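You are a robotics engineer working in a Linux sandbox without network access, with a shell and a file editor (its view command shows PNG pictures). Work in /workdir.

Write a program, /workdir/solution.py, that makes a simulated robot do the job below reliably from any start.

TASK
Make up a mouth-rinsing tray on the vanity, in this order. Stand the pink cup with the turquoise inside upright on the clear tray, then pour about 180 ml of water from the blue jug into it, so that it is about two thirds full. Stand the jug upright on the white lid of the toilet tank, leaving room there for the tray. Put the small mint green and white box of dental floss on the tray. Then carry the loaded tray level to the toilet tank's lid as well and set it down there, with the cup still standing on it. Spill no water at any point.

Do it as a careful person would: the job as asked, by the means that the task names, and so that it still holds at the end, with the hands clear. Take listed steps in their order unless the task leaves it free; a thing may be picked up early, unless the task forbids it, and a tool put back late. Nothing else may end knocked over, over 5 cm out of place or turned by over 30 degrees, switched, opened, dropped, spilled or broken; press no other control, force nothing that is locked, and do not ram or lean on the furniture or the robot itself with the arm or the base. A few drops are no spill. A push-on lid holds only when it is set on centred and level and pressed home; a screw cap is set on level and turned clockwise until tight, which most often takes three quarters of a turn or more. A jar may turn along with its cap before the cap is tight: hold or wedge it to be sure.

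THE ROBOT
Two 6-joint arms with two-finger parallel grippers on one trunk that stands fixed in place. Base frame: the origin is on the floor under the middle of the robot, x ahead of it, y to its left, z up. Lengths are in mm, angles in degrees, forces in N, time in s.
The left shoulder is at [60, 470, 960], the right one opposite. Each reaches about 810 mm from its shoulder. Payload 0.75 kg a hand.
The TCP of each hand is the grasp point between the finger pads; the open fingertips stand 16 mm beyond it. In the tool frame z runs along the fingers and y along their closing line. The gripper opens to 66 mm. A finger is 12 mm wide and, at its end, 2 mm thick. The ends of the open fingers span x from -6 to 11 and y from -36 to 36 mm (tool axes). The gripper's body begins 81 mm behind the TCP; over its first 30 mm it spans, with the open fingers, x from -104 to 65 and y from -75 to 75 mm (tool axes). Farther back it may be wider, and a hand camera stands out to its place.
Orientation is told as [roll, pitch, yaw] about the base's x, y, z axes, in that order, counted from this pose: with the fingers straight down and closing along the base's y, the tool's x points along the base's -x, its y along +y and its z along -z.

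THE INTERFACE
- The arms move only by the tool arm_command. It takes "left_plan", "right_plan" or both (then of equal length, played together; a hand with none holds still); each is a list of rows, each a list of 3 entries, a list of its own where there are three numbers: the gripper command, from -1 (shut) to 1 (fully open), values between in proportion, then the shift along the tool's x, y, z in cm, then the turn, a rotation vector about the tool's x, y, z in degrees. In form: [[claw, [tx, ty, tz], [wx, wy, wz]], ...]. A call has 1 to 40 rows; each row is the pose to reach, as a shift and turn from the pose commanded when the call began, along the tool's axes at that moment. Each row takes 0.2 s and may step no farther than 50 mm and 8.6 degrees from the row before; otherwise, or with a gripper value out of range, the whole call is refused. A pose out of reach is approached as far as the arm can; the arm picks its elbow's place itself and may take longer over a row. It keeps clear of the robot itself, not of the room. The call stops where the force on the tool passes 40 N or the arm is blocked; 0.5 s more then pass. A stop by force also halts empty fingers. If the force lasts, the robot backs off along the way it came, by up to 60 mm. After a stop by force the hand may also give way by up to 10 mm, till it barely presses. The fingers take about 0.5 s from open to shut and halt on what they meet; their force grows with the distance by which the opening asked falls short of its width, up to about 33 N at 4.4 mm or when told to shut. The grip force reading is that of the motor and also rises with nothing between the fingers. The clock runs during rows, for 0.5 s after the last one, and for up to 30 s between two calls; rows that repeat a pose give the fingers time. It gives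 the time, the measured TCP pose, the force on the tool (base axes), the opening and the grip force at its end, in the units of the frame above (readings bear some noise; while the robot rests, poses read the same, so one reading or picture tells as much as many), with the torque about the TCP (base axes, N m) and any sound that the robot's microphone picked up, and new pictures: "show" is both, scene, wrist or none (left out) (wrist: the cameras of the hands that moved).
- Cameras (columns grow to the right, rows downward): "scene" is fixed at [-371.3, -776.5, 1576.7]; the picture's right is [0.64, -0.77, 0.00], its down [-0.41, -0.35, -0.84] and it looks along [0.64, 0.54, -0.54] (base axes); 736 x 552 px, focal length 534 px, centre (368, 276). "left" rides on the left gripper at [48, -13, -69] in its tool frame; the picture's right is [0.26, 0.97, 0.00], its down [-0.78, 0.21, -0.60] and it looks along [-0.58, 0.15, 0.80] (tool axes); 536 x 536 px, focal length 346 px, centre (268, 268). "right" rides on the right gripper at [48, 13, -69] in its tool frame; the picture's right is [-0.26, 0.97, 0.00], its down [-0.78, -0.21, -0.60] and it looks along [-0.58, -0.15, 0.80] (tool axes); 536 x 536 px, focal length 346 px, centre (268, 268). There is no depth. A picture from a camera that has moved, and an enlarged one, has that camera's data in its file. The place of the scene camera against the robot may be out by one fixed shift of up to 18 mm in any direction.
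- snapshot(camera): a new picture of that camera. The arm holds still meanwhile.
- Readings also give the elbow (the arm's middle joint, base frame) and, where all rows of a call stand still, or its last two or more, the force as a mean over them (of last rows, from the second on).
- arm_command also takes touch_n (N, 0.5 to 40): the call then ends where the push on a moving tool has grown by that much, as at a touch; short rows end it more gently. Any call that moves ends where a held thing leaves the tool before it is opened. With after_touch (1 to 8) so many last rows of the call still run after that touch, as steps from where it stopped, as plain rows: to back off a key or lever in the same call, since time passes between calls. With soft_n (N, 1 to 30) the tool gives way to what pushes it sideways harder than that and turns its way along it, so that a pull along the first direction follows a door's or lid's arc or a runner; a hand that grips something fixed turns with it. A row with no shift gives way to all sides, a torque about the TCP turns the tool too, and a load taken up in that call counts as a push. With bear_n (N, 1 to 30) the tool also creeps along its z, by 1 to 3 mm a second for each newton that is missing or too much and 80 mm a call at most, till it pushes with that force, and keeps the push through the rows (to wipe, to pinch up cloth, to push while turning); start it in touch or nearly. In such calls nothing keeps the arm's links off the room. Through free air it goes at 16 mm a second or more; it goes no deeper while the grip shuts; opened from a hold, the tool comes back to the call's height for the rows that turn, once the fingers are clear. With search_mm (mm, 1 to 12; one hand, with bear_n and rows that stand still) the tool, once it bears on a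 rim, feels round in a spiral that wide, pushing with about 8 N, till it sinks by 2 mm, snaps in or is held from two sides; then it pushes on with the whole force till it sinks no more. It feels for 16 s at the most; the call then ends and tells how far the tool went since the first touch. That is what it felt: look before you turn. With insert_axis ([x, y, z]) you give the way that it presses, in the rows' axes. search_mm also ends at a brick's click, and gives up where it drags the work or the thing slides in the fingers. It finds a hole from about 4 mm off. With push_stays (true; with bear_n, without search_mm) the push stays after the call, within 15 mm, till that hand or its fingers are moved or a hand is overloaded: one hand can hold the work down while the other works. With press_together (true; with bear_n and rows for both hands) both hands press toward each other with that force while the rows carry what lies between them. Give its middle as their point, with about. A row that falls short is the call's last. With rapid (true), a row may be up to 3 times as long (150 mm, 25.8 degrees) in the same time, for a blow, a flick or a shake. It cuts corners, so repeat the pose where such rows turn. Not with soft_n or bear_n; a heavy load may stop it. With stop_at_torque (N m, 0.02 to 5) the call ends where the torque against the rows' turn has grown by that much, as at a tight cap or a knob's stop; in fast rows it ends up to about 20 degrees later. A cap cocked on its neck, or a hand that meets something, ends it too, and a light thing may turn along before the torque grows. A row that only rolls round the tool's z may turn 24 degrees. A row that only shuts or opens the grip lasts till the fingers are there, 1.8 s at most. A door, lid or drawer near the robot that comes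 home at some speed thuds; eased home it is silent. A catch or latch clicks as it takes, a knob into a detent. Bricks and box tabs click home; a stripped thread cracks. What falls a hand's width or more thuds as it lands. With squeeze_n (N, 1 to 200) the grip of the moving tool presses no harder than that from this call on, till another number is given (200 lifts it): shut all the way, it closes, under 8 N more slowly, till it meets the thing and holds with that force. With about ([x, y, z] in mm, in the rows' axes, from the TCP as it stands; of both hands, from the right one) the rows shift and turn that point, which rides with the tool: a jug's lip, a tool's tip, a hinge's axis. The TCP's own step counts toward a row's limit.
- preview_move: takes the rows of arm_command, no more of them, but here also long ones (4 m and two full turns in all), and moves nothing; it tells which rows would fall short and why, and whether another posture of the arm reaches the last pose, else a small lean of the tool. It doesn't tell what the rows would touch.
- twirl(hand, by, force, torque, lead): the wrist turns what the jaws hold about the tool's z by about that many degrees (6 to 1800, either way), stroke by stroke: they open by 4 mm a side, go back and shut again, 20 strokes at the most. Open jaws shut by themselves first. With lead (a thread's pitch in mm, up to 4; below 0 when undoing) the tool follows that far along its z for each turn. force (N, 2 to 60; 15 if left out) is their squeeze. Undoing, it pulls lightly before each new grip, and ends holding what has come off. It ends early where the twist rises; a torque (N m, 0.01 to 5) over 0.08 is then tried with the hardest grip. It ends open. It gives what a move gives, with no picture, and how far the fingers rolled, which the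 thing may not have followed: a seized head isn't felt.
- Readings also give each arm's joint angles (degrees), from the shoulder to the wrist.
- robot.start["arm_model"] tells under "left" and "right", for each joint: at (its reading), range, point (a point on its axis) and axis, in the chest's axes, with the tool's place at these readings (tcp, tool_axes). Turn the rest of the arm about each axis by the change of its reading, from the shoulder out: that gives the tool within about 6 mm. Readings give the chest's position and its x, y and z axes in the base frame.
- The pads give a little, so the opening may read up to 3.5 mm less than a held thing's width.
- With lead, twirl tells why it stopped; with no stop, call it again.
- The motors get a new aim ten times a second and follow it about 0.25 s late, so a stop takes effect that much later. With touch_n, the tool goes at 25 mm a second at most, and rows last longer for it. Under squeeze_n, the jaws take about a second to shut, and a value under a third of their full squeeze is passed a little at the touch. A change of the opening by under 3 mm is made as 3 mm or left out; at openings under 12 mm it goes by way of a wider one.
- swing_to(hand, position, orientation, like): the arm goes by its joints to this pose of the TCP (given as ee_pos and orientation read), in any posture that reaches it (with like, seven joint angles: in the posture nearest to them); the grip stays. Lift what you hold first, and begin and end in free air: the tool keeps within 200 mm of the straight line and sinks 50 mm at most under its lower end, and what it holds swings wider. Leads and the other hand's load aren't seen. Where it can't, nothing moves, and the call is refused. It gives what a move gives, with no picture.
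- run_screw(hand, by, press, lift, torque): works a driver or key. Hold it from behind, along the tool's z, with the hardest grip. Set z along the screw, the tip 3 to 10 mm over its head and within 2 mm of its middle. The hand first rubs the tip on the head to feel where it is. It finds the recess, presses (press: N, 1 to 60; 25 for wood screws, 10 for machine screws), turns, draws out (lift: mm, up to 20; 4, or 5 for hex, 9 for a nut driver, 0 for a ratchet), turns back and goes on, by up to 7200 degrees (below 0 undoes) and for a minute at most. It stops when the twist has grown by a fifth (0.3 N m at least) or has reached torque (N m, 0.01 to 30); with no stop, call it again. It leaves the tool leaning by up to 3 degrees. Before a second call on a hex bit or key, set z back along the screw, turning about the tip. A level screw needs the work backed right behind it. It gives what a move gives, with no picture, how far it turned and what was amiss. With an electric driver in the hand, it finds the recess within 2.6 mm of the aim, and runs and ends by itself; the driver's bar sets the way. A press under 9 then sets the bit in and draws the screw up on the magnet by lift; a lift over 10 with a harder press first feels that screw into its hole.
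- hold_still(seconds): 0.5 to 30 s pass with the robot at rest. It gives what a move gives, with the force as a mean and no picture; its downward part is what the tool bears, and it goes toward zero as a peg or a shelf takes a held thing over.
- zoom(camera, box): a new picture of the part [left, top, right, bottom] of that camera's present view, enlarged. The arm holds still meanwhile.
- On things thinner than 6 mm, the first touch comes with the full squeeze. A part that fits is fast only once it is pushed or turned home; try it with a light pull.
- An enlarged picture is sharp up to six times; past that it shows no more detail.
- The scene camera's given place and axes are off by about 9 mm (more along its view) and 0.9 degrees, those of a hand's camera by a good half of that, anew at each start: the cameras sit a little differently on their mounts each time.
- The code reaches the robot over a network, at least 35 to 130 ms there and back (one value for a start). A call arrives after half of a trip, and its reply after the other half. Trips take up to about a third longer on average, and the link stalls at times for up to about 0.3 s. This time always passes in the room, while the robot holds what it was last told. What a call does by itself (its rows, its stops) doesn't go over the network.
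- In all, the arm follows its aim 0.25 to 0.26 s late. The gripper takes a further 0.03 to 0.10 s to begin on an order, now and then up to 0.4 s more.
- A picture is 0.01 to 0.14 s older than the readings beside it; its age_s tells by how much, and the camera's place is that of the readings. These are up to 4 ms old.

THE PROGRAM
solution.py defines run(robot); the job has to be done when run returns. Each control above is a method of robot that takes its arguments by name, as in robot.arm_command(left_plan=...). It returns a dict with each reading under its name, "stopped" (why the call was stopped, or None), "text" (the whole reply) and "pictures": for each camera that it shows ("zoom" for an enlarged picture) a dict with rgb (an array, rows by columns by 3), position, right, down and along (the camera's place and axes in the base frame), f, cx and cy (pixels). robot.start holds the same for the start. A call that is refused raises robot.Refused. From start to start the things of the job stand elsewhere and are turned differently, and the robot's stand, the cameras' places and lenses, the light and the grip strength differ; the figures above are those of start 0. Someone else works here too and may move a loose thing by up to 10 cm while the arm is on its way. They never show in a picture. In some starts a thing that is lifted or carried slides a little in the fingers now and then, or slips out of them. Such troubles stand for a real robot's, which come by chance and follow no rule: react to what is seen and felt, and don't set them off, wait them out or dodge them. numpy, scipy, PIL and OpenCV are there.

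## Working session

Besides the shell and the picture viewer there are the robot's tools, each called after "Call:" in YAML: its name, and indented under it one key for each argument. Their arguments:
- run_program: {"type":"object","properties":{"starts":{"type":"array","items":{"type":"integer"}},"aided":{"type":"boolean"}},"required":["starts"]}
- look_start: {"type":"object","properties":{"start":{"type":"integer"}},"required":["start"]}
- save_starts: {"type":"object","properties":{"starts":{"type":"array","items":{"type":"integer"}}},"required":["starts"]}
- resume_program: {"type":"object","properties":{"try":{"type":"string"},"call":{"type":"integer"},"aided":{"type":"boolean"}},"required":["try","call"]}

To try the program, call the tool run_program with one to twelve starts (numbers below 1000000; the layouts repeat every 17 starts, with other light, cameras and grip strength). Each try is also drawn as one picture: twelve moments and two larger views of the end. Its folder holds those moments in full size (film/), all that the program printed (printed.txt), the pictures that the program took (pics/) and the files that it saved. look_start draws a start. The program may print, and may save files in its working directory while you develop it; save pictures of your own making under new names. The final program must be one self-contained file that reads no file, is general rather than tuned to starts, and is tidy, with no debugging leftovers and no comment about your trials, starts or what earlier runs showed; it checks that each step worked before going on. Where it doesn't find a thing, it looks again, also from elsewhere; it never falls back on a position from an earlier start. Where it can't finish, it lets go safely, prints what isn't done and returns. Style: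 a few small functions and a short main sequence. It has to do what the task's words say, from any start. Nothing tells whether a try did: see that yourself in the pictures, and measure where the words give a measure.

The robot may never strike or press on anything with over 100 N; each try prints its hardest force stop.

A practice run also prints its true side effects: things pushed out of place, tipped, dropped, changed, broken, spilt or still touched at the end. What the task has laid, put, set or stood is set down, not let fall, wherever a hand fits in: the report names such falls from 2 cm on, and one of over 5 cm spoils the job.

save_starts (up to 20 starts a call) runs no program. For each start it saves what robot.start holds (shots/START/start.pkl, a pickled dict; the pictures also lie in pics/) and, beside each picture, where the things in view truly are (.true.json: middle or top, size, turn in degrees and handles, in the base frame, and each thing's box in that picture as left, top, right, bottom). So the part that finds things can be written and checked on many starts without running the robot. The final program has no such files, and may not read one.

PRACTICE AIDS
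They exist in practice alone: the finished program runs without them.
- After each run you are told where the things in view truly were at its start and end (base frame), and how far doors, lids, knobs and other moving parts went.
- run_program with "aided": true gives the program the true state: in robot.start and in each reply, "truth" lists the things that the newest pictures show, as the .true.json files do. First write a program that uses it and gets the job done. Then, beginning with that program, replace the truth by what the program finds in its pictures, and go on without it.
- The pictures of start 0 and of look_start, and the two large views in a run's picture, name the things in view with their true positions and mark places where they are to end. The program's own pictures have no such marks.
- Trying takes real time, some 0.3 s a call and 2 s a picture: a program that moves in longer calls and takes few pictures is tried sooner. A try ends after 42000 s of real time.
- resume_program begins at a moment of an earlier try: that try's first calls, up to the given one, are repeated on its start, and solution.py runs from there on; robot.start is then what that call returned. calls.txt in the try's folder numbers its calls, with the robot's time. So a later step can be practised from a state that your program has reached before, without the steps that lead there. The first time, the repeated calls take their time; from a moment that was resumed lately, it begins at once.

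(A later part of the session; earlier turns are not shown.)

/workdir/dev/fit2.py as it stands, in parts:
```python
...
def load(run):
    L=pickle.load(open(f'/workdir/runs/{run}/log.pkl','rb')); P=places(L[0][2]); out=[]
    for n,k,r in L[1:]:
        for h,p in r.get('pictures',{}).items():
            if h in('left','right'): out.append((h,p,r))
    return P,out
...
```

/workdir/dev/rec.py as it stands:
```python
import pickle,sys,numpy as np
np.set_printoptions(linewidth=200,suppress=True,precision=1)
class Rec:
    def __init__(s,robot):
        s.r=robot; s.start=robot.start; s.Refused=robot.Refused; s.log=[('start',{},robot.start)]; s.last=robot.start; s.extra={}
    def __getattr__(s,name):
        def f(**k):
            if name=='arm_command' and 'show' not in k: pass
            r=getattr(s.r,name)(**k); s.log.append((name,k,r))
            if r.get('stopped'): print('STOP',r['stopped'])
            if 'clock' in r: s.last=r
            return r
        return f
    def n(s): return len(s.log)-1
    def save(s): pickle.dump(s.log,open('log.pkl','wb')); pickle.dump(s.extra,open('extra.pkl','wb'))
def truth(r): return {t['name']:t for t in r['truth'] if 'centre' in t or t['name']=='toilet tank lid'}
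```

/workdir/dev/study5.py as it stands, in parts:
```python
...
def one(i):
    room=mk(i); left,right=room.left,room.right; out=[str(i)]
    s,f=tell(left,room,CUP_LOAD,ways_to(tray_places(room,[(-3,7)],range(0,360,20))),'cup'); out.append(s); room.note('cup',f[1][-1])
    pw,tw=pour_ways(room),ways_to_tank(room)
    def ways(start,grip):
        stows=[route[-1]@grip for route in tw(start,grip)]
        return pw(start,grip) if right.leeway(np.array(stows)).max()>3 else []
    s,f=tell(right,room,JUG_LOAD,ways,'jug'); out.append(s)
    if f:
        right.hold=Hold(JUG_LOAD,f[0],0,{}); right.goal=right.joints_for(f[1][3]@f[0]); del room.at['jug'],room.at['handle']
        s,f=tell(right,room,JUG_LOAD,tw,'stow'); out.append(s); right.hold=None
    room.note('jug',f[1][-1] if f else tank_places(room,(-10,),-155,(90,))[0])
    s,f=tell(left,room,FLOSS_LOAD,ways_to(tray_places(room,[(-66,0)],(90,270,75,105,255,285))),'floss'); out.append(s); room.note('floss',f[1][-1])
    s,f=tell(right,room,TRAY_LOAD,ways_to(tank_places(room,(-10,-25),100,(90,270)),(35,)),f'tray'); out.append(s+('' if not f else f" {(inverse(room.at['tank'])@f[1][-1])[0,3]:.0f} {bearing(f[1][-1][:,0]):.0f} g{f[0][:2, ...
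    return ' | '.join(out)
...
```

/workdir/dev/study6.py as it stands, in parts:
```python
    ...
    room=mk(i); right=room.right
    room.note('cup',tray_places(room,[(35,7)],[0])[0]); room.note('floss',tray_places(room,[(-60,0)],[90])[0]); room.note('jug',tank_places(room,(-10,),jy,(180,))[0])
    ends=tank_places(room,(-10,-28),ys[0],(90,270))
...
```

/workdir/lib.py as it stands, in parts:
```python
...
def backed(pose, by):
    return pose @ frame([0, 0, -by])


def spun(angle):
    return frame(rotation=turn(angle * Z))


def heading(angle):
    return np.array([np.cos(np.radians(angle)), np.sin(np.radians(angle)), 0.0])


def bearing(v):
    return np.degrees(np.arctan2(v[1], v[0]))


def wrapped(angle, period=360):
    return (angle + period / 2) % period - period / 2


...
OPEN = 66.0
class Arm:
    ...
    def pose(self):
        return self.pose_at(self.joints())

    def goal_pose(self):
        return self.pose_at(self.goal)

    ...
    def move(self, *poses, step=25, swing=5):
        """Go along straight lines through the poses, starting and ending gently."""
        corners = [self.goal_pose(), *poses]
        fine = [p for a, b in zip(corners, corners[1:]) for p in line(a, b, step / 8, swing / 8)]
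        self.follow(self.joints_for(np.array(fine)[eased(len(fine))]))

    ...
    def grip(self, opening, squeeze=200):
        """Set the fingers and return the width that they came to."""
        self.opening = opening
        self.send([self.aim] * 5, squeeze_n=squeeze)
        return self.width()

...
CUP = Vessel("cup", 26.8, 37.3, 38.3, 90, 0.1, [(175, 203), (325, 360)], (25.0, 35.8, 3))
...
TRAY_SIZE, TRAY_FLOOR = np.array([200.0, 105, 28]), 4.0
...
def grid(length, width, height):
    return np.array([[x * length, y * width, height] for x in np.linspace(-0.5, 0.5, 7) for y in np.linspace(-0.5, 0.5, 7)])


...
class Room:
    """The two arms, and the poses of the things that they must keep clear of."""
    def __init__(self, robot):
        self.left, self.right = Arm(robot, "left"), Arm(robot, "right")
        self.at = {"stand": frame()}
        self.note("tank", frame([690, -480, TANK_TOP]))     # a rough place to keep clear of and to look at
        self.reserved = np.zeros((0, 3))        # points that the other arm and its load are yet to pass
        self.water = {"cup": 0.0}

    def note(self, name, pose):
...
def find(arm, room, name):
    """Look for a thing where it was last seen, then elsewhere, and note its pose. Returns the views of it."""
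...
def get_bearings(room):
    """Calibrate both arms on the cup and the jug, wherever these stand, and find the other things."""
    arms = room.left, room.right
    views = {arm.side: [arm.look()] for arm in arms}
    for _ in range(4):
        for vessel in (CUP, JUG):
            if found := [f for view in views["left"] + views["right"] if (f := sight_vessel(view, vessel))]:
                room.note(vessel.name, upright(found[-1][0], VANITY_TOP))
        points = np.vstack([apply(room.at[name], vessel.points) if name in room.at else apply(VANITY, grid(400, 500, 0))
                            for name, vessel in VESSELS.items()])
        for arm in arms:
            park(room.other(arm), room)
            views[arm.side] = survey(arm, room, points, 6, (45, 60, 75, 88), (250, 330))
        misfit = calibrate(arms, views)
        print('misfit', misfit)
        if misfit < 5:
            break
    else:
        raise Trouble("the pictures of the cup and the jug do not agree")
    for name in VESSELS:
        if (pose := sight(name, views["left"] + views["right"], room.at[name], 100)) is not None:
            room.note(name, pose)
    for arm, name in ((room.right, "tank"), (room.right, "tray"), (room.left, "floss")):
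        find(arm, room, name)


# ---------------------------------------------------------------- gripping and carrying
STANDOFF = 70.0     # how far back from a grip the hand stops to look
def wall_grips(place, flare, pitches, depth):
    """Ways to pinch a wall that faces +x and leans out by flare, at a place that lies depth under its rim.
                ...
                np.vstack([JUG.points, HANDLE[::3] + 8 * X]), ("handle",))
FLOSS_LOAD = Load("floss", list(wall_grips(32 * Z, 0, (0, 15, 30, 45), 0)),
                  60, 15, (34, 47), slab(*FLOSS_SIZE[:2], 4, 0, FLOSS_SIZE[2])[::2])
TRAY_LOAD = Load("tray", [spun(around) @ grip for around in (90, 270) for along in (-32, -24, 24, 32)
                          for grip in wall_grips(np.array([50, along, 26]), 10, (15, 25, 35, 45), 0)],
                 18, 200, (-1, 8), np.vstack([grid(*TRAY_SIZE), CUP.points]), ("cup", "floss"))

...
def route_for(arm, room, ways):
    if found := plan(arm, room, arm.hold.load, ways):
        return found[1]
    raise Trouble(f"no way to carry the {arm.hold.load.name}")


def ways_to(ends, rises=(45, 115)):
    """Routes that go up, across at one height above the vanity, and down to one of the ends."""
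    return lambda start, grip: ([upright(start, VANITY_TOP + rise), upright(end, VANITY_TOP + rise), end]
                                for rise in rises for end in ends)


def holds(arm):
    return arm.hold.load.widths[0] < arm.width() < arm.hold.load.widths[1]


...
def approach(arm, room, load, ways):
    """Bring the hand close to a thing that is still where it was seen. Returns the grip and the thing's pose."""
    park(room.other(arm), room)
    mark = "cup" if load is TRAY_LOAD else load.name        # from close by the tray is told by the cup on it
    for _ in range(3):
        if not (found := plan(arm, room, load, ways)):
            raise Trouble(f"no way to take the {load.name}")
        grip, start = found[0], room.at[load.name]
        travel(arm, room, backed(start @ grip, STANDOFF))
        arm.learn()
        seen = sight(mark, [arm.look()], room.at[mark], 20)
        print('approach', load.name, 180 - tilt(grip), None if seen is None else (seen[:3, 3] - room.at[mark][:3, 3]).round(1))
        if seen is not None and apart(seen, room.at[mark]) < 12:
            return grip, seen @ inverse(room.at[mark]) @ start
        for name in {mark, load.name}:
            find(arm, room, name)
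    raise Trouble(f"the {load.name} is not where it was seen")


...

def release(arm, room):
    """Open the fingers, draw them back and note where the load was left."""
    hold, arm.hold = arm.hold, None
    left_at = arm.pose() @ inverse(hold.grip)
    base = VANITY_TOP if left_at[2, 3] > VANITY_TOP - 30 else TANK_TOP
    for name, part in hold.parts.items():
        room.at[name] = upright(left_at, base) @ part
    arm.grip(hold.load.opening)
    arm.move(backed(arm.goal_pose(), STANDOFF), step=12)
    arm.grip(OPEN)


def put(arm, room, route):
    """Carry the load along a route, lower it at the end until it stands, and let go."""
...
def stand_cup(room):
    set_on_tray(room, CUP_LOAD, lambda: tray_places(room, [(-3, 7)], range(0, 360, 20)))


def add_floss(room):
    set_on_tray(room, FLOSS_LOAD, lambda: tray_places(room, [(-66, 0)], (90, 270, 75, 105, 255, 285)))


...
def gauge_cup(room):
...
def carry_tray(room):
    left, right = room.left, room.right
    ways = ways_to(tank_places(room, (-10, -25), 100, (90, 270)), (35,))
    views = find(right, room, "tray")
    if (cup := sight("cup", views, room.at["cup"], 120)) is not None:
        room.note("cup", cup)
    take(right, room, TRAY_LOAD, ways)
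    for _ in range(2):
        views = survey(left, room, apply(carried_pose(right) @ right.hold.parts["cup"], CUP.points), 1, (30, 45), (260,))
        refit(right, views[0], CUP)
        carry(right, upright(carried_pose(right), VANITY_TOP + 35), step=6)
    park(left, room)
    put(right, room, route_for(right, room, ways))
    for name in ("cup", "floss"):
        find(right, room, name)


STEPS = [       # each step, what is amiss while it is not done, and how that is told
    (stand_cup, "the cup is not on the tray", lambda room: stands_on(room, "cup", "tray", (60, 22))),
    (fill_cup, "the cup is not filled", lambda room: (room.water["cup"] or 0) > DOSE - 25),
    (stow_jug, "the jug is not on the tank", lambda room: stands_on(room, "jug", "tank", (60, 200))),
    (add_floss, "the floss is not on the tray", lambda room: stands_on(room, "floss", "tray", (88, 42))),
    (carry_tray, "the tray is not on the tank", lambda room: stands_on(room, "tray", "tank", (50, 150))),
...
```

```bash
cd /workdir && python3 - <<'E'
def edit(path,*pairs):
    s=open(path).read()
    for a,b in pairs:
        assert a in s,a
        s=s.replace(a,b)
    open(path,'w').write(s)
edit('src/f_grip.py',('''list(wall_grips(32 * Z, 0, (0, 15, 30, 45), 0)),
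                  60, 15, (34, 47),''','''[spun(90) @ grip for grip in wall_grips(32 * Z, 0, (0, 15, 30, 45), 0)],
                  40, 15, (12, 24),'''),('(-32, -24, 24, 32)','(-6, 0, 6)'),('10, (15, 25, 35, 45), 0)','10, (10, 15, 25, 35), 0)'),
  ('load is TRAY_LOAD','load.name == "tray"'),('np.vstack([grid(*TRAY_SIZE), CUP.points])','grid(*TRAY_SIZE)'))
edit('src/h_job.py',('[(-3, 7)]','[(35, 7)]'),('[(-66, 0)], (90, 270, 75, 105, 255, 285)','[(-62, 0)], (90, 270, 70, 110, 250, 290)'),('-155,','-160,'),('(-10, -25), 100,','(-10, -28), 50,'))
edit('dev/study5.py',('[(-3,7)]','[(35,7)]'),('[(-66,0)],(90,270,75,105,255,285)','[(-62,0)],(90,270,70,110,250,290)'),('(-10,-25),100','(-10,-28),50'),('-155','-160'))
edit('src/e_plan.py',('''        self.water = {"cup": 0.0}
''','''        self.water = {"cup": 0.0}               # ml, or None while it is not known
        self.surveyed = False
'''),('''(room.left, "floss")):
        find(arm, room, name)
''','''(room.left, "floss")):
        find(arm, room, name)
    room.surveyed = True
'''))
edit('src/h_job.py',('''    (stand_cup, "the cup''','''    (get_bearings, "the things are not all found", lambda room: room.surveyed),
    (stand_cup, "the cup'''))
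E
cat >> src/h_job.py <<'E'


def undone(room):
    return [(step, lack) for step, lack, is_done in STEPS if not is_done(room)]


def let_go(arm, room):
    """Stand what the hand still holds where it was taken from, and leave the hand open."""
    if arm.hold and holds(arm):
        put(arm, room, route_for(arm, room, ways_to([arm.hold.origin])))
    elif arm.hold:
        release(arm, room)
    elif arm.opening < OPEN:
        draw_back(arm, arm.opening)


def recover(room):
    """After a trouble: empty the hands, and look anew at the things."""
    room.reserved = np.zeros((0, 3))
    for arm in (room.right, room.left):
        let_go(arm, room)
    if room.surveyed:
        for name in ("tray", "cup", "floss", "jug"):
            find(room.left if name in ("cup", "floss") and room.at[name][1, 3] > -150 else room.right, room, name)
        if room.water["cup"] is None:
            gauge_cup(room)


def attempt(robot, action, *arguments):
    """Do an action and tell whether it went through."""
    try:
        action(*arguments)
    except (Trouble, robot.Refused) as trouble:
        print(f"Trouble: {trouble}")
        return False
    return True


def run(robot):
    room = Room(robot)
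    for _ in range(len(STEPS) + 6):
        if undone(room) and not attempt(robot, undone(room)[0][0], room):
            attempt(robot, recover, room)
    for arm in (room.left, room.right):
        attempt(robot, let_go, arm, room)
        attempt(robot, park, arm, room)
    lacks = [lack for _, lack in undone(room)]
    print(f"Not done: {'; '.join(lacks)}." if lacks else f"Done, with {room.water['cup']:.0f} ml in the cup.")
E
python3 - <<'E'
s=open('/workdir/src/f_grip.py').read()
a='''    arm.grip(hold.load.opening)
    arm.move(backed(arm.goal_pose(), STANDOFF), step=12)
    arm.grip(OPEN)
'''
assert a in s
s=s.replace(a,'    draw_back(arm, hold.load.opening)\n').replace('''def release(arm, room):''','''def draw_back(arm, opening):
    arm.grip(opening)
    arm.move(backed(arm.goal_pose(), STANDOFF), step=12)
    arm.grip(OPEN)


def release(arm, room):''')
open('/workdir/src/f_grip.py','w').write(s)
E
./build.sh; python3 dev/study5.py
cat > dev/wrap.py <<'E'
import sys,os,glob,pickle,time,traceback,builtins
sys.path[:0]=['/workdir','/workdir/dev']
import importlib.util,shutil
from rec import *
NAMES={'cup':'rinsing cup','jug':'bath jug','tray':'clear tray','floss':'dental floss box','tank':'toilet tank lid'}
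def main(robot,hook=None):
    shutil.copy('/workdir/lib.py','lib.py'); sys.path.insert(0,os.getcwd())
    import lib
    rb=Rec(robot); out=open('notes.txt','w',buffering=1); t0=time.time()
    def say(*a,**k): builtins.print(f"[{rb.n()} {rb.last['clock']:.0f}s]",*a,file=out)
    lib.print=say
    start=int(os.getcwd().split('start')[-1].split('_')[0])
    def true_pose(name):
        for n,k,r in rb.log[::-1][:8]:
            for t in r.get('truth',[]):
                if t['name']==NAMES[name] and ('centre' in t or name=='tank'):
                    c=np.array([*t['centre'][:2],t['foot_top_z'][0]]) if 'centre' in t else np.array(t['top'])
                    if name=='jug': c=c-21*lib.heading(t['yaw'])
                    return c,t['yaw'],t.get('tilt')
    note=lib.Room.note
    def noted(room,name,pose):
        note(room,name,pose); t=true_pose(name)
        say('note',name,pose[:3,3],round(lib.bearing(pose[:,0])),'' if t is None else f"err {pose[:3,3]-t[0]} yaw {lib.wrapped(lib.bearing(pose[:,0])-t[1]+90*(name=='tank')*-1,360 if name=='jug' else 180):.0f} tilt {t[2]}")
    lib.Room.note=noted
    attempt=lib.attempt; rooms=[]
    def tried(robot_,action,*a):
        room=a[-1]
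        if len(a)==1:
            for x in(room.left,room.right): x.robot=None
            pickle.dump(room,open(f"/workdir/dev/state/ck_{start}_{rb.last['clock']:.1f}.pkl",'wb'))
            for x in(room.left,room.right): x.robot=rb
        rb.extra['errors']=[room.left.errors,room.right.errors]
        say('STEP',action.__name__,f'real {time.time()-t0:.0f}s')
        return attempt(robot_,action,*a)
    lib.attempt=tried
    if robot.start['clock']>0:
        room=pickle.load(open(f"/workdir/dev/state/ck_{start}_{robot.start['clock']:.1f}.pkl",'rb'))
        for x in(room.left,room.right): x.robot=rb
        R=lib.Room; lib.Room=lambda r:room
    if hook: hook(lib,rb,say)
    try: lib.run(rb)
    except Exception: say(traceback.format_exc()); raise
    finally:
        rb.save(); out.close(); L=open('notes.txt').read().splitlines(); print('\n'.join(l for l in L if 'Trouble' in l or 'one' in l.split(']')[-1][:9]))
E
cat > solution.py <<'E'
import sys
sys.path[:0]=['/workdir/dev']
import wrap
def run(robot): wrap.main(robot)
E
```

```text
0 | cup p7 c10 t1 | jug p35 c18 t1 | stow p35 c16 t0 | floss p0 c15 t0 | tray p14 c7 t0 -28 -90 g[ -6. -50.] lee [25. 30. 29. 20.] hb 165
1 | cup p7 c10 t1 | jug p30 c17 t1 | stow p30 c20 t0 | floss p0 c15 t0 | tray p14 c7 t0 -28 -90 g[ -6. -50.] lee [25. 30. 29. 20.] hb 105
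2 | cup p7 c10 t1 | jug p25 c18 t2 | stow p25 c20 t0 | floss p0 c12 t0 | tray p14 c3 t0 -28 90 g[ 6. 50.] lee [20. 25. 29. 20.] hb 0
3 | cup p7 c10 t1 | jug p30 c18 t1 | stow p30 c20 t0 | floss p0 c11 t0 | tray p14 c7 t0 -28 90 g[ 6. 50.] lee [20. 26. 29. 20.] hb 105
4 | cup p7 c10 t2 | jug p35 c18 t1 | stow p35 c20 t0 | floss p0 c15 t0 | tray p14 c7 t0 -28 -90 g[ -6. -50.] lee [31. 35. 28. 18.] hb 0
5 | cup p7 c10 t1 | jug p30 c17 t1 | stow p30 c20 t0 | floss p0 c15 t0 | tray p14 c7 t0 -28 -90 g[ -6. -50.] lee [25. 30. 29. 20.] hb 105
6 | cup p7 c10 t1 | jug p30 c17 t1 | stow p30 c20 t0 | floss p0 c15 t0 | tray p14 c7 t0 -28 -90 g[ -6. -50.] lee [25. 30. 29. 20.] hb 105
7 | cup p7 c10 t2 | jug p45 c16 t0 | stow p45 c13 t0 | floss p0 c15 t0 | tray p14 c7 t0 -28 -90 g[ -6. -50.] lee [31. 35. 28. 18.] hb 90
8 | cup p7 c10 t1 | jug p25 c18 t2 | stow p25 c20 t0 | floss p0 c15 t0 | tray p14 c7 t0 -28 -90 g[ -6. -50.] lee [25. 30. 29. 20.] hb 0
9 | cup p7 c10 t1 | jug p30 c17 t1 | stow p30 c20 t0 | floss p0 c15 t0 | tray p14 c7 t0 -28 -90 g[ -6. -50.] lee [25. 30. 29. 20.] hb 105
10 | cup p7 c10 t1 | jug p30 c20 t2 | stow p30 c20 t0 | floss p15 c15 t0 | tray p14 c7 t0 -28 -90 g[ -6. -50.] lee [22. 27. 29. 20.] hb 0
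11 | cup p7 c10 t2 | jug p45 c16 t0 | stow p45 c13 t0 | floss p0 c15 t0 | tray p14 c7 t0 -28 -90 g[ -6. -50.] lee [31. 35. 28. 18.] hb 90
12 | cup p7 c10 t2 | jug p45 c4 t0 | stow p45 c10 t0 | floss p0 c15 t0 | tray p14 c7 t0 -28 90 g[ 6. 50.] lee [30. 35.  8.  8.] hb 90
13 | cup p7 c10 t1 | jug p40 c14 t1 | stow p40 c13 t0 | floss p0 c14 t0 | tray p14 c7 t0 -28 -90 g[ -6. -50.] lee [28. 33. 13. 10.] hb 120
14 | cup p7 c10 t2 | jug p45 c16 t0 | stow p45 c17 t0 | floss p0 c15 t0 | tray p14 c7 t0 -28 -90 g[ -6. -50.] lee [31. 35. 28. 18.] hb 0
15 | cup p7 c10 t1 | jug NONE | floss p0 c15 t0 | tray p14 c7 t0 -28 -90 g[ -6. -50.] lee [28. 31.  8.  8.] hb 90
16 | cup p7 c10 t2 | jug p45 c16 t0 | stow p45 c13 t0 | floss p30 c12 t0 | tray p14 c7 t0 -28 -90 g[ -6. -50.] lee [31. 35. 28. 18.] hb 90
```

Call:
run_program:
  starts: [2]
  aided: true

```text
start 2: the program ran to its end; ended at 2739 s after 927 calls; force stops 0; side effects: none; picture: runs/015_start2/film.png
truly, at the start (base frame, mm): rinsing cup middle [271.0, 169.0, 825.0], turned 48.0 degrees; clear tray top [290.0, -47.0, 783.0], turned -168.0 degrees; bath jug middle [519.0, -13.0, 843.0], turned 77.0 degrees; toilet tank lid top [676.0, -493.0, 720.0], turned -90.0 degrees; dental floss box middle [263.0, 295.0, 798.0], turned 135.0 degrees; clear tray middle [290.0, -47.0, 794.0], turned -168.0 degrees; floss box lid middle [263.0, 295.0, 822.0], turned to -0.0 degrees (shut 0.0, open 140.0); nail remover bottle cap middle [656.0, -19.0, 906.0], turned -90.0 degrees; serum bottle cap middle [687.0, -21.0, 947.0], turned -90.0 degrees
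truly, at the end (base frame, mm): rinsing cup middle [271.0, 169.0, 825.0], turned 48.0 degrees; clear tray top [290.0, -47.0, 783.0], turned -168.0 degrees; bath jug middle [519.0, -13.0, 843.0], turned 77.0 degrees; toilet tank lid top [676.0, -493.0, 720.0], turned -90.0 degrees; dental floss box middle [263.0, 295.0, 798.0], turned 135.0 degrees; clear tray middle [290.0, -47.0, 794.0], turned -168.0 degrees; floss box lid middle [263.0, 295.0, 822.0], turned to -0.0 degrees (shut 0.0, open 140.0)
truly, parts that move: floss box lid turns from 0 (shut) to 140 (open) degrees: -0 at the start, -0 to -0 on the way, -0 at the end; body mist can button slides from 0 (shut) to 3 (open) mm: -0 at the start, -0 to -0 on the way, -0 at the end; basin cold tap turns from 0 (shut) to 80 (open) degrees: 0 at the start, 0 to 0 on the way, 0 at the end; soap dispenser pump slides from 0 (shut) to 14 (open) mm: -0 at the start, -0 to -0 on the way, -0 at the end; pop-up drain rod slides from 0 (shut) to 30 (open) mm: -0 at the start, -0 to -0 on the way, -0 at the end; basin hot tap turns from 0 (shut) to 80 (open) degrees: 0 at the start, 0 to 0 on the way, 0 at the end; flush lever turns from 0 (shut) to 35 (open) degrees: -0 at the start, -0 to -0 on the way, -0 at the end; basin stopper slides from 0 (shut) to 10 (open) mm: 0 at the start, 0 to 0 on the way, 0 at the end
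[61 178s] Trouble: the left arm was stopped: out of reach
[120 347s] Trouble: the left arm was stopped: out of reach
[186 535s] Trouble: the left arm was stopped: out of reach
[271 788s] Trouble: the left arm was stopped: out of reach
[358 1043s] Trouble: the left arm was stopped: out of reach
[445 1299s] Trouble: the left arm was stopped: out of reach
[532 1554s] Trouble: the left arm was stopped: out of reach
[619 1810s] Trouble: the left arm was stopped: out of reach
[707 2074s] Trouble: the left arm was stopped: out of reach
[753 2216s] Trouble: the left arm was stopped: out of reach
[838 2472s] Trouble: the left arm was stopped: out of reach
[925 2729s] Trouble: the left arm was stopped: out of reach
[927 2739s] Not done: the things are not all found; the cup is not on the tray; the cup is not filled; the jug is not on the tank; the floss is not on the tray; the tray is not on the tank.
```

```bash
cd /workdir; head -70 runs/015_start2/notes.txt; ls -la runs/015_start2; python3 - <<'E'
import pickle
L=pickle.load(open('/workdir/runs/015_start2/log.pkl','rb'))
for i,(n,k,r) in enumerate(L[:190]):
    if 'out of reach' in r.get('text',''): print(i,r['text'][:1200]); print(L[i-2][2].get('left_joint angles'),r['left_joint angles'],r['right_joint angles'])
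import pickle
pickle.dump(L[:130],open('/workdir/runs/015_start2/log.pkl','wb'))
E
df -h /workdir
```

```text
[0 0s] note tank [ 690. -480.  720.] 0 err [14. 13.  0.] yaw 0 tilt None
[0 0s] STEP get_bearings real 0s
[2 0s] note cup [257.3 171.  780. ] 0 err [-13.7   2.    0. ] yaw -48 tilt 0
[2 0s] note jug [502.2 -29.8 780. ] 0 err [-12.1   3.7   0. ] yaw -77 tilt 0
[31 84s] misfit 2.0954279995461325
[31 84s] note cup [271.8 170.3 780. ] 0 err [0.8 1.3 0. ] yaw -48 tilt 0
[31 84s] note jug [516.9 -31.1 780. ] 80 err [2.6 2.3 0. ] yaw 3 tilt 0
[38 111s] tank score 0.64217603
[38 111s] note tank [ 677.2 -497.3  720. ] -1 err [ 1.2 -4.3  0. ] yaw -1 tilt None
[43 126s] tray score 0.25799063
[43 126s] tray score 0.25102225
[43 126s] note tray [291.4 -45.7 780. ] 12 err [1.4 1.3 0. ] yaw -0 tilt 0
[61 178s] Trouble: the left arm was stopped: out of reach
[61 178s] STEP recover real 253s
[61 178s] STEP get_bearings real 253s
[63 178s] note cup [272.  169.5 780. ] 0 err [1.  0.5 0. ] yaw -48 tilt 0
[89 244s] misfit 2.3072444378596195
[89 244s] note cup [271.2 171.1 780. ] 0 err [0.2 2.1 0. ] yaw -48 tilt 0
[89 244s] note jug [515.9 -30.3 780. ] 80 err [1.6 3.2 0. ] yaw 3 tilt 0
[96 272s] tank score 0.5196212
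[96 272s] note tank [ 677.2 -497.3  720. ] 0 err [ 1.2 -4.3  0. ] yaw 0 tilt None
[101 291s] tray score 0.32226953
[101 291s] tray score 0.37674597
[101 291s] note tray [290.2 -46.  780. ] 11 err [0.2 1.  0. ] yaw -1 tilt 0
[120 347s] Trouble: the left arm was stopped: out of reach
[120 347s] STEP recover real 489s
[120 347s] STEP get_bearings real 489s
[122 347s] note cup [272.  170.4 780. ] 0 err [1.  1.4 0. ] yaw -48 tilt 0
[149 424s] misfit 2.07314632145339
[149 424s] note cup [271.2 170.6 780. ] 0 err [0.2 1.6 0. ] yaw -48 tilt 0
[149 424s] note jug [516.1 -30.7 780. ] 80 err [1.8 2.7 0. ] yaw 3 tilt 0
[156 450s] tank score 0.6844381
[156 450s] note tank [ 674.7 -497.3  720. ] 0 err [-1.3 -4.3  0. ] yaw 0 tilt None
[161 466s] tray score 0.33041903
[161 466s] tray score 0.3774915
[161 466s] note tray [290.2 -46.  780. ] 12 err [0.2 1.  0. ] yaw -0 tilt 0
[167 486s] note floss [264.7 296.6 780. ] -45 err [1.7 1.6 0. ] yaw 0 tilt 0
[186 535s] Trouble: the left arm was stopped: out of reach
[186 535s] STEP recover real 764s
[186 535s] STEP get_bearings real 764s
[188 535s] note cup [271.2 169.6 780. ] 0 err [0.2 0.6 0. ] yaw -48 tilt 0
[214 613s] misfit 1.8790594658184452
[214 613s] note cup [271.6 170.3 780. ] 0 err [0.6 1.3 0. ] yaw -48 tilt 0
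[214 613s] note jug [516.2 -31.6 780. ] 80 err [1.9 1.8 0. ] yaw 3 tilt 0
[221 639s] tank score 0.68956155
[221 639s] note tank [ 677.2 -497.3  720. ] 0 err [ 1.2 -4.3  0. ] yaw 0 tilt None
[226 656s] tray score 0.33794242
[226 656s] tray score 0.37761265
[226 656s] note tray [291.2 -46.6 780. ] 12 err [1.2 0.4 0. ] yaw -0 tilt 0
[252 736s] note floss [263.4 296.8 780. ] -43 err [0.4 1.8 0. ] yaw 2 tilt 0
[271 788s] Trouble: the left arm was stopped: out of reach
[271 788s] STEP recover real 1117s
[271 788s] STEP get_bearings real 1117s
[273 788s] note cup [272.  171.8 780. ] 0 err [1.  2.8 0. ] yaw -48 tilt 0
[300 863s] misfit 2.31582061696223
[300 863s] note cup [271.  170.9 780. ] 0 err [-0.   1.9  0. ] yaw -48 tilt 0
[300 863s] note jug [515.7 -30.3 780. ] 80 err [1.5 3.1 0. ] yaw 3 tilt 0
[307 890s] tank score 0.6797482
[307 890s] note tank [ 677.2 -497.3  720. ] 0 err [ 1.2 -4.3  0. ] yaw 0 tilt None
[312 906s] tray score 0.3207519
[312 906s] tray score 0.36172092
[312 906s] note tray [290.7 -46.3 780. ] 12 err [0.7 0.7 0. ] yaw -0 tilt 0
[339 991s] note floss [263.  296.9 780. ] -43 err [0.  1.9 0. ] yaw 2 tilt 0
[358 1043s] Trouble: the left arm was stopped: out of reach
[358 1043s] STEP recover real 1503s
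[358 1043s] STEP get_bearings real 1503s
[360 1043s] note cup [271.5 171.6 780. ] 0 err [0.5 2.6 0. ] yaw -48 tilt 0
[387 1119s] misfit 2.4806466701597465
[387 1119s] note cup [272. 171. 780.] 0 err [1. 2. 0.] yaw -48 tilt 0
[387 1119s] note jug [517.1 -30.  780. ] 80 err [2.8 3.5 0. ] yaw 3 tilt 0
total 348068
drwxr-xr-x  5 agent agent      4096 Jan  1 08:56 .
drwxr-xr-x 19 agent agent      4096 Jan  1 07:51 ..
drwxr-xr-x  2 agent agent      4096 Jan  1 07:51 __pycache__
-rw-r--r--  1 agent agent     21472 Jan  1  1970 calls.txt
-rw-r--r--  1 agent agent       466 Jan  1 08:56 extra.pkl
drwxr-xr-x  2 agent agent      4096 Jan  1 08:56 film
-rw-r--r--  1 agent agent   1356449 Jan  1  1970 film.png
-rw-r--r--  1 agent agent     61370 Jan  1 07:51 lib.py
-rw-r--r--  1 agent agent 354892655 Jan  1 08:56 log.pkl
-rw-r--r--  1 agent agent      9130 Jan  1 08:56 notes.txt
drwxr-xr-x  2 agent agent     32768 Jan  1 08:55 pics
-rw-r--r--  1 agent agent       905 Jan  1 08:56 printed.txt
-rw-r--r--  1 agent agent        86 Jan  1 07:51 solution.py
61 clock: 177.6
left_ee_pos: [243.2, 438.4, 954.2]
left_orientation: [24.5, 36.3, -177.4]
left_ft_force: [6.4, 4.9, 4.0]
left_torque: [-0.1, 0.24, -0.29]
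left_width: 65.9
left_grip_force: 0.2
left_joint angles: [-33.0, -52.3, 0.0, 159.7, 45.4, 62.4, 123.1]
left_elbow: [-108.0, 361.1, 1191.0]
left hand out of reach, approached as far as the arm can: row 2 (row 2: the arm would meet the robot's body; short by 5.0 mm and 4.0 degrees)
right_ee_pos: [297.6, -435.6, 1082.7]
right_orientation: [-2.6, -0.5, 1.6]
right_ft_force: [2.4, 1.5, -0.4]
right_torque: [-0.01, 0.04, 0.02]
right_width: 65.9
right_grip_force: 0.0
right_joint angles: [10.5, -22.4, 0.0, 108.2, -2.7, 94.2, 8.6]
right_elbow: [2.1, -481.1, 1260.2]
left joints allow a turn about the tool's z of: [300.0, 0.0]
chest position: [-0.1, -0.0, 959.9]
chest axes: [[1.0, 0.0, 0.0], [0.0, 1.0, 0.0], [0.0, 0.0, 1.0]]
[-33.0, -52.2, 0.0, 159.7, 45.4, 62.4, 123.1] [-33.0, -52.3, 0.0, 159.7, 45.4, 62.4, 123.1] [10.5, -22.4, 0.0, 108.2, -2.7, 94.2, 8.6]
120 clock: 347.2
left_ee_pos: [243.8, 441.0, 953.3]
left_orientation: [22.8, 36.9, -178.5]
left_ft_force: [6.6, 4.5, 1.7]
left_torque: [0.07, -0.09, 0.17]
left_width: 65.9
left_grip_force: 0.1
left_joint angles: [-32.7, -52.4, 0.0, 159.8, 44.9, 61.3, 122.6]
left_elbow: [-109.2, 361.0, 1189.9]
left hand out of reach, approached as far as the arm can: row 3 (row 3: the arm would meet the robot's body; short by 7.0 mm and 6.0 degrees)
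right_ee_pos: [297.8, -435.1, 1082.5]
right_orientation: [-2.7, -0.7, 1.5]
right_ft_force: [2.6, 0.6, -0.8]
right_torque: [0.0, -0.02, 0.01]
right_width: 65.9
right_grip_force: 0.1
right_joint angles: [10.7, -22.5, 0.0, 108.2, -2.8, 94.1, 8.9]
right_elbow: [0.9, -481.0, 1260.0]
left joints allow a turn about the tool's z of: [290.0, 0.0]
chest position: [-0.1, -0.0, 959.9]
chest axes: [[1.0, 0.0, 0.0], [0.0, 1.0, 0.0], [0.0, 0.0, 1.0]]
[-33.0, -52.1, 0.0, 159.5, 45.0, 61.3, 124.7] [-32.7, -52.4, 0.0, 159.8, 44.9, 61.3, 122.6] [10.7, -22.5, 0.0, 108.2, -2.8, 94.1, 8.9]
186 clock: 535.1
left_ee_pos: [216.6, 417.1, 946.2]
left_orientation: [24.9, 31.5, -137.0]
left_ft_force: [-2.7, -0.6, 3.5]
left_torque: [0.31, 0.04, 0.22]
left_width: 65.9
left_grip_force: 0.1
left_joint angles: [62.1, -60.0, 0.0, 161.7, -39.1, 64.3, -68.9]
left_elbow: [-48.0, 673.0, 1162.1]
left hand out of reach, approached as far as the arm can: row 4 (row 4: the arm would meet the robot's body; short by 4.0 mm and 4.0 degrees)
right_ee_pos: [296.5, -436.4, 1081.8]
right_orientation: [-2.3, -0.6, 1.2]
right_ft_force: [1.3, -0.3, 0.1]
right_torque: [-0.01, 0.01, -0.03]
right_width: 65.9
right_grip_force: 0.0
right_joint angles: [10.1, -22.8, 0.0, 108.6, -2.4, 93.9, 8.7]
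right_elbow: [-0.0, -481.0, 1260.1]
left joints allow a turn about the tool's z of: [30.0, 0.0]
chest position: [-0.1, -0.0, 959.9]
chest axes: [[1.0, 0.0, 0.0], [0.0, 1.0, 0.0], [0.0, 0.0, 1.0]]
[64.9, -59.8, 0.0, 161.5, -41.2, 64.7, -74.9] [62.1, -60.0, 0.0, 161.7, -39.1, 64.3, -68.9] [10.1, -22.8, 0.0, 108.6, -2.4, 93.9, 8.7]
Filesystem      Size  Used Avail Use% Mounted on
/dev/vda        252G  2.3G   79G   3% /
```

```bash
cd /workdir && cat build.sh && wc -l src/*.py && cat src/a_geometry.py src/b_arm.py
```

```text
#!/bin/bash
cd /workdir; python3 - <<'P'
import glob
open('lib.py','w').write('\n\n'.join(open(f).read().rstrip('\n')+'\n' for f in sorted(glob.glob('src/*.py'))))
P
  104 src/a_geometry.py
  159 src/b_arm.py
  215 src/c_sight.py
  176 src/d_find.py
  214 src/e_plan.py
  204 src/f_grip.py
   71 src/g_pour.py
  163 src/h_job.py
 1306 total
"""Make up a mouth-rinsing tray: cup on the tray, water in the cup, jug and tray to the toilet tank.

Lengths are in mm, angles in degrees, poses are 4 x 4 matrices. The arms are first calibrated
from their own pictures; from then on every pose is a true pose in the room.
"""
import itertools
from dataclasses import dataclass

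import cv2
import numpy as np
from scipy.ndimage import gaussian_filter1d, map_coordinates
from scipy.optimize import brentq, least_squares
from scipy.spatial.distance import cdist
from scipy.spatial.transform import Rotation

X, Y, Z = np.eye(3)


class Trouble(Exception):
    """A step cannot be finished."""


# ---------------------------------------------------------------- geometry

def unit(v):
    return np.asarray(v, float) / np.linalg.norm(v)


def turn(vector):
    return cv2.Rodrigues(np.radians(np.asarray(vector, float)))[0]


def turn_vector(rotation):
    return np.degrees(Rotation.from_matrix(rotation).as_rotvec())


def frame(place=(0, 0, 0), rotation=np.eye(3)):
    pose = np.eye(4)
    pose[:3, :3], pose[:3, 3] = rotation, place
    return pose


def inverse(pose):
    return frame(-pose[:3, 3] @ pose[:3, :3], pose[:3, :3].T)


def apply(pose, points):
    return np.asarray(points, float) @ pose[:3, :3].T + pose[:3, 3]


def shifted(pose, by):
    return frame(by) @ pose


def raised(pose, by):
    return shifted(pose, by * Z)


def backed(pose, by):
    return pose @ frame([0, 0, -by])


def spun(angle):
    return frame(rotation=turn(angle * Z))


def heading(angle):
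    return np.array([np.cos(np.radians(angle)), np.sin(np.radians(angle)), 0.0])


def bearing(v):
    return np.degrees(np.arctan2(v[1], v[0]))


def wrapped(angle, period=360):
    return (angle + period / 2) % period - period / 2


def axes(z, x):
    """The rotation with this z axis and its x axis as near to x as can be."""
    z = unit(z)
    x = unit(x - z * (x @ z))
    return np.c_[x, np.cross(z, x), z]


def tilt(pose):
    return np.degrees(np.arccos(np.clip(pose[2, 2], -1, 1)))


def apart(a, b):
    """Horizontal distance between two poses."""
    return np.linalg.norm(a[:2, 3] - b[:2, 3])


def upright(pose, height):
    """The pose stood straight, with its origin at a height."""
    return frame([*pose[:2, 3], height]) @ spun(bearing(pose[:, 0]))


def line(a, b, step, swing):
    """Poses after a up to b, no more than step (mm) and swing (degrees) from each other."""
    shift, twist = b[:3, 3] - a[:3, 3], turn_vector(b[:3, :3] @ a[:3, :3].T)
    count = int(max(np.linalg.norm(shift) / step, np.linalg.norm(twist) / swing)) + 1
    return [frame(b[:3, 3] - t * shift, turn(-t * twist) @ b[:3, :3]) for t in np.arange(count)[::-1] / count]
# ---------------------------------------------------------------- the arms

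# The elbow is kept well bent: a straight arm reads its own friction as a great force, and stops.
JOINT_RANGE = np.array([[-170, 170], [-95, 68], [42, 170], [-170, 170], [12, 123], [-170, 170]])
FRICTION = np.array([0.1, 0.15, 0.25, 0.05, 0.1, 0.0])  # how far each joint trails its command
FLANGE = np.array([[0, 0, 1.0], [0, 1, 0], [-1, 0, 0]])
DOWN = np.diag([-1.0, 1, -1])
# Expected size of an arm's errors: joint zeros, place and lean of its foot, place and turn of its camera.
ERROR_SIZE = np.array([1, 1, 1, 2.5, 2.5, 3, 6, 6, 8, 0.4, 0.4, 6, 6, 6, 0.5, 0.5, 0.5])
OPEN = 66.0


class Arm:
    """One arm: its kinematics with their calibrated errors, and its motions."""

    def __init__(self, robot, side):
        self.robot, self.side, self.reading = robot, side, robot.start
        self.sign = 1 if side == "right" else -1
        self.shoulder = np.array([60.0, -470 * self.sign, 960])
        along = unit([-0.5767, -0.1528 * self.sign, 0.8025])
        self.mount = frame([48, 13 * self.sign, -69], axes(along, np.array([-0.256 * self.sign, 0.9667, 0])))
        self.errors = np.zeros(len(ERROR_SIZE))
        self.aim = self.read_pose()         # the pose last commanded
        self.goal = self.joints()           # the joint angles last asked for
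        self.way = np.zeros(6)              # which way each joint last went
        self.sag, self.drag = np.zeros(6), 0.0      # what has been learnt of the joints' give, and the rising shoulder's
        self.opening = OPEN
        self.hold = None                    # what the fingers hold, and how

    def forward(self, q):
        s = self.sign
        upper = turn(s * q[0] * Z) @ turn(q[1] * Y)
        fore = upper @ turn((q[2] - 90) * Y)
        hand = fore @ turn(s * q[3] * X) @ turn(q[4] * Y) @ turn(s * q[5] * X)
        return frame(self.shoulder + upper @ [60, 0, 300] + 300 * fore[:, 0] + 200 * hand[:, 0], hand @ FLANGE)

    def backward(self, pose):
        """Joint angles for a pose or an array of poses; out of reach, the elbow comes out beyond its range."""
        x, y, z = np.moveaxis(pose[..., :3, 3] - 200 * pose[..., :3, 2] - self.shoulder, -1, 0)
        upper, crook = np.hypot(60, 300), np.arctan2(60, 300)
        span = np.clip(np.sqrt(x * x + y * y + z * z), 10, upper + 299.9)
        swing, lift = np.arctan2(y, x), np.arctan2(np.hypot(x, y), z) - crook
        lift = lift - np.arccos((upper ** 2 + span ** 2 - 300 ** 2) / (2 * upper * span))
        elbow = np.pi + crook - np.arccos((upper ** 2 + 300 ** 2 - span ** 2) / (600 * upper))
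        fore = Rotation.from_euler("ZY", np.stack([swing, lift + elbow - np.pi / 2], -1)).as_matrix()
        m = np.swapaxes(fore, -1, -2) @ pose[..., :3, :3] @ FLANGE.T
        q = np.stack([swing, lift, elbow, np.arctan2(m[..., 1, 0], -m[..., 2, 0]),
                      np.arccos(np.clip(m[..., 0, 0], -1, 1)), np.arctan2(m[..., 0, 1], m[..., 0, 2])], -1)
        return np.degrees(q) * [self.sign, 1, 1, self.sign, 1, self.sign]

    def foot(self, errors):
        return frame(self.shoulder + errors[6:9], turn([*errors[9:11], 0])) @ frame(-self.shoulder)

    def lens(self, errors=None):
        """The camera in the tool's frame."""
        errors = self.errors if errors is None else errors
        return frame(self.mount[:3, 3] + errors[11:14], turn(errors[14:]) @ self.mount[:3, :3])

    def pose_at(self, q, errors=None):
        errors = self.errors if errors is None else errors
        return self.foot(errors) @ self.forward(q + errors[:6])

    def joints_for(self, pose):
        return self.backward(inverse(self.foot(self.errors)) @ pose) - self.errors[:6]

    def leeway(self, pose):
        """By how many degrees the most strained joint is within its range at this pose."""
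        q = self.joints_for(pose)
        return np.minimum(q - JOINT_RANGE[:, 0], JOINT_RANGE[:, 1] - q).min(-1)

    def read_pose(self):
        rotation = Rotation.from_euler("xyz", self.reading[self.side + "_orientation"], degrees=True)
        return frame(self.reading[self.side + "_ee_pos"], rotation.as_matrix() @ DOWN)

    def joints(self):
        return self.backward(self.read_pose())

    def pose(self):
        return self.pose_at(self.joints())

    def goal_pose(self):
        return self.pose_at(self.goal)

    def width(self):
        return self.reading[self.side + "_width"]

    def send(self, aims, **options):
        """Play commanded poses as rows, in as many calls as it takes."""
        for first in range(0, len(aims), 40):
            steps = [inverse(self.aim) @ aim for aim in aims[first:first + 40]]
            rows = [[2 * self.opening / OPEN - 1, (s[:3, 3] / 10).tolist(), turn_vector(s[:3, :3]).tolist()]
                    for s in steps]
            self.reading = self.robot.arm_command(**{self.side + "_plan": rows}, **options)
            self.aim = aims[first + len(rows) - 1]
            if self.reading["stopped"] or "out of reach" in self.reading["text"]:
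                self.aim, self.goal = self.read_pose(), self.joints()
                raise Trouble(f"the {self.side} arm was stopped: {self.reading['stopped'] or 'out of reach'}")

    def follow(self, path):
        """Go through a list of joint angles, with sag and friction made up for."""
        aims = [self.aim]
        for q in path:
            self.way = np.clip(self.way + 6 * (q - self.goal), -1, 1)
            self.goal = q
            lead = self.sag + FRICTION * self.way
            lead[1] -= (1 - self.way[1]) / 2 * (1.2 + 1.1 * np.sin(np.radians(q[1])) + self.drag)
            aims += line(aims[-1], self.forward(q + lead), 48, 8.4)
        self.send(aims[1:])

    def move(self, *poses, step=25, swing=5):
        """Go along straight lines through the poses, starting and ending gently."""
        corners = [self.goal_pose(), *poses]
        fine = [p for a, b in zip(corners, corners[1:]) for p in line(a, b, step / 8, swing / 8)]
        self.follow(self.joints_for(np.array(fine)[eased(len(fine))]))

    def miss(self):
        return self.pose()[:3, 3] - self.goal_pose()[:3, 3]

    def learn(self):
        """Take note of how far the joints, moving freely, have stayed off their goal."""
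        miss = self.goal - self.joints()
        if self.way[1] < 0:
            self.drag, miss[1] = np.clip(self.drag - miss[1], -1.5, 3), 0
        self.sag = np.clip(self.sag + 0.9 * miss, -3, 3)

    def settle(self, within=2.0):
        """Take out what the soft joints have left of the way to the goal."""
        for _ in range(5):
            miss = self.goal - self.joints()
            if np.linalg.norm(self.miss()) < within and abs(miss).max() < 0.6:
                break
            self.learn()
            self.way[:3] = np.where(abs(miss) > 0.12, np.sign(miss), self.way)[:3]
            self.follow([self.goal])

    def relax(self):
        """Stop pushing and lifting: the goal becomes the pose that the arm has got to."""
        self.goal, self.way, self.sag, self.drag = self.joints(), np.zeros(6), np.zeros(6), 0.0
        self.follow([self.goal])

    def grip(self, opening, squeeze=200):
        """Set the fingers and return the width that they came to."""
        self.opening = opening
        self.send([self.aim] * 5, squeeze_n=squeeze)
        return self.width()

    def look(self):
        picture = self.robot.snapshot(camera=self.side)["pictures"][self.side]
        return View(picture, self.pose() @ self.lens(), self.joints())


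def eased(count):
    """Indices into count fine steps, up to eight at a time, with a slow start and end."""
    done, pace, indices = 0, 0, []
    while done < count:
        pace = int(min(pace + 2, 8, max(1, 1.5 * np.sqrt(count - done)), count - done))
        done += pace
        indices.append(done - 1)
    return indices
```

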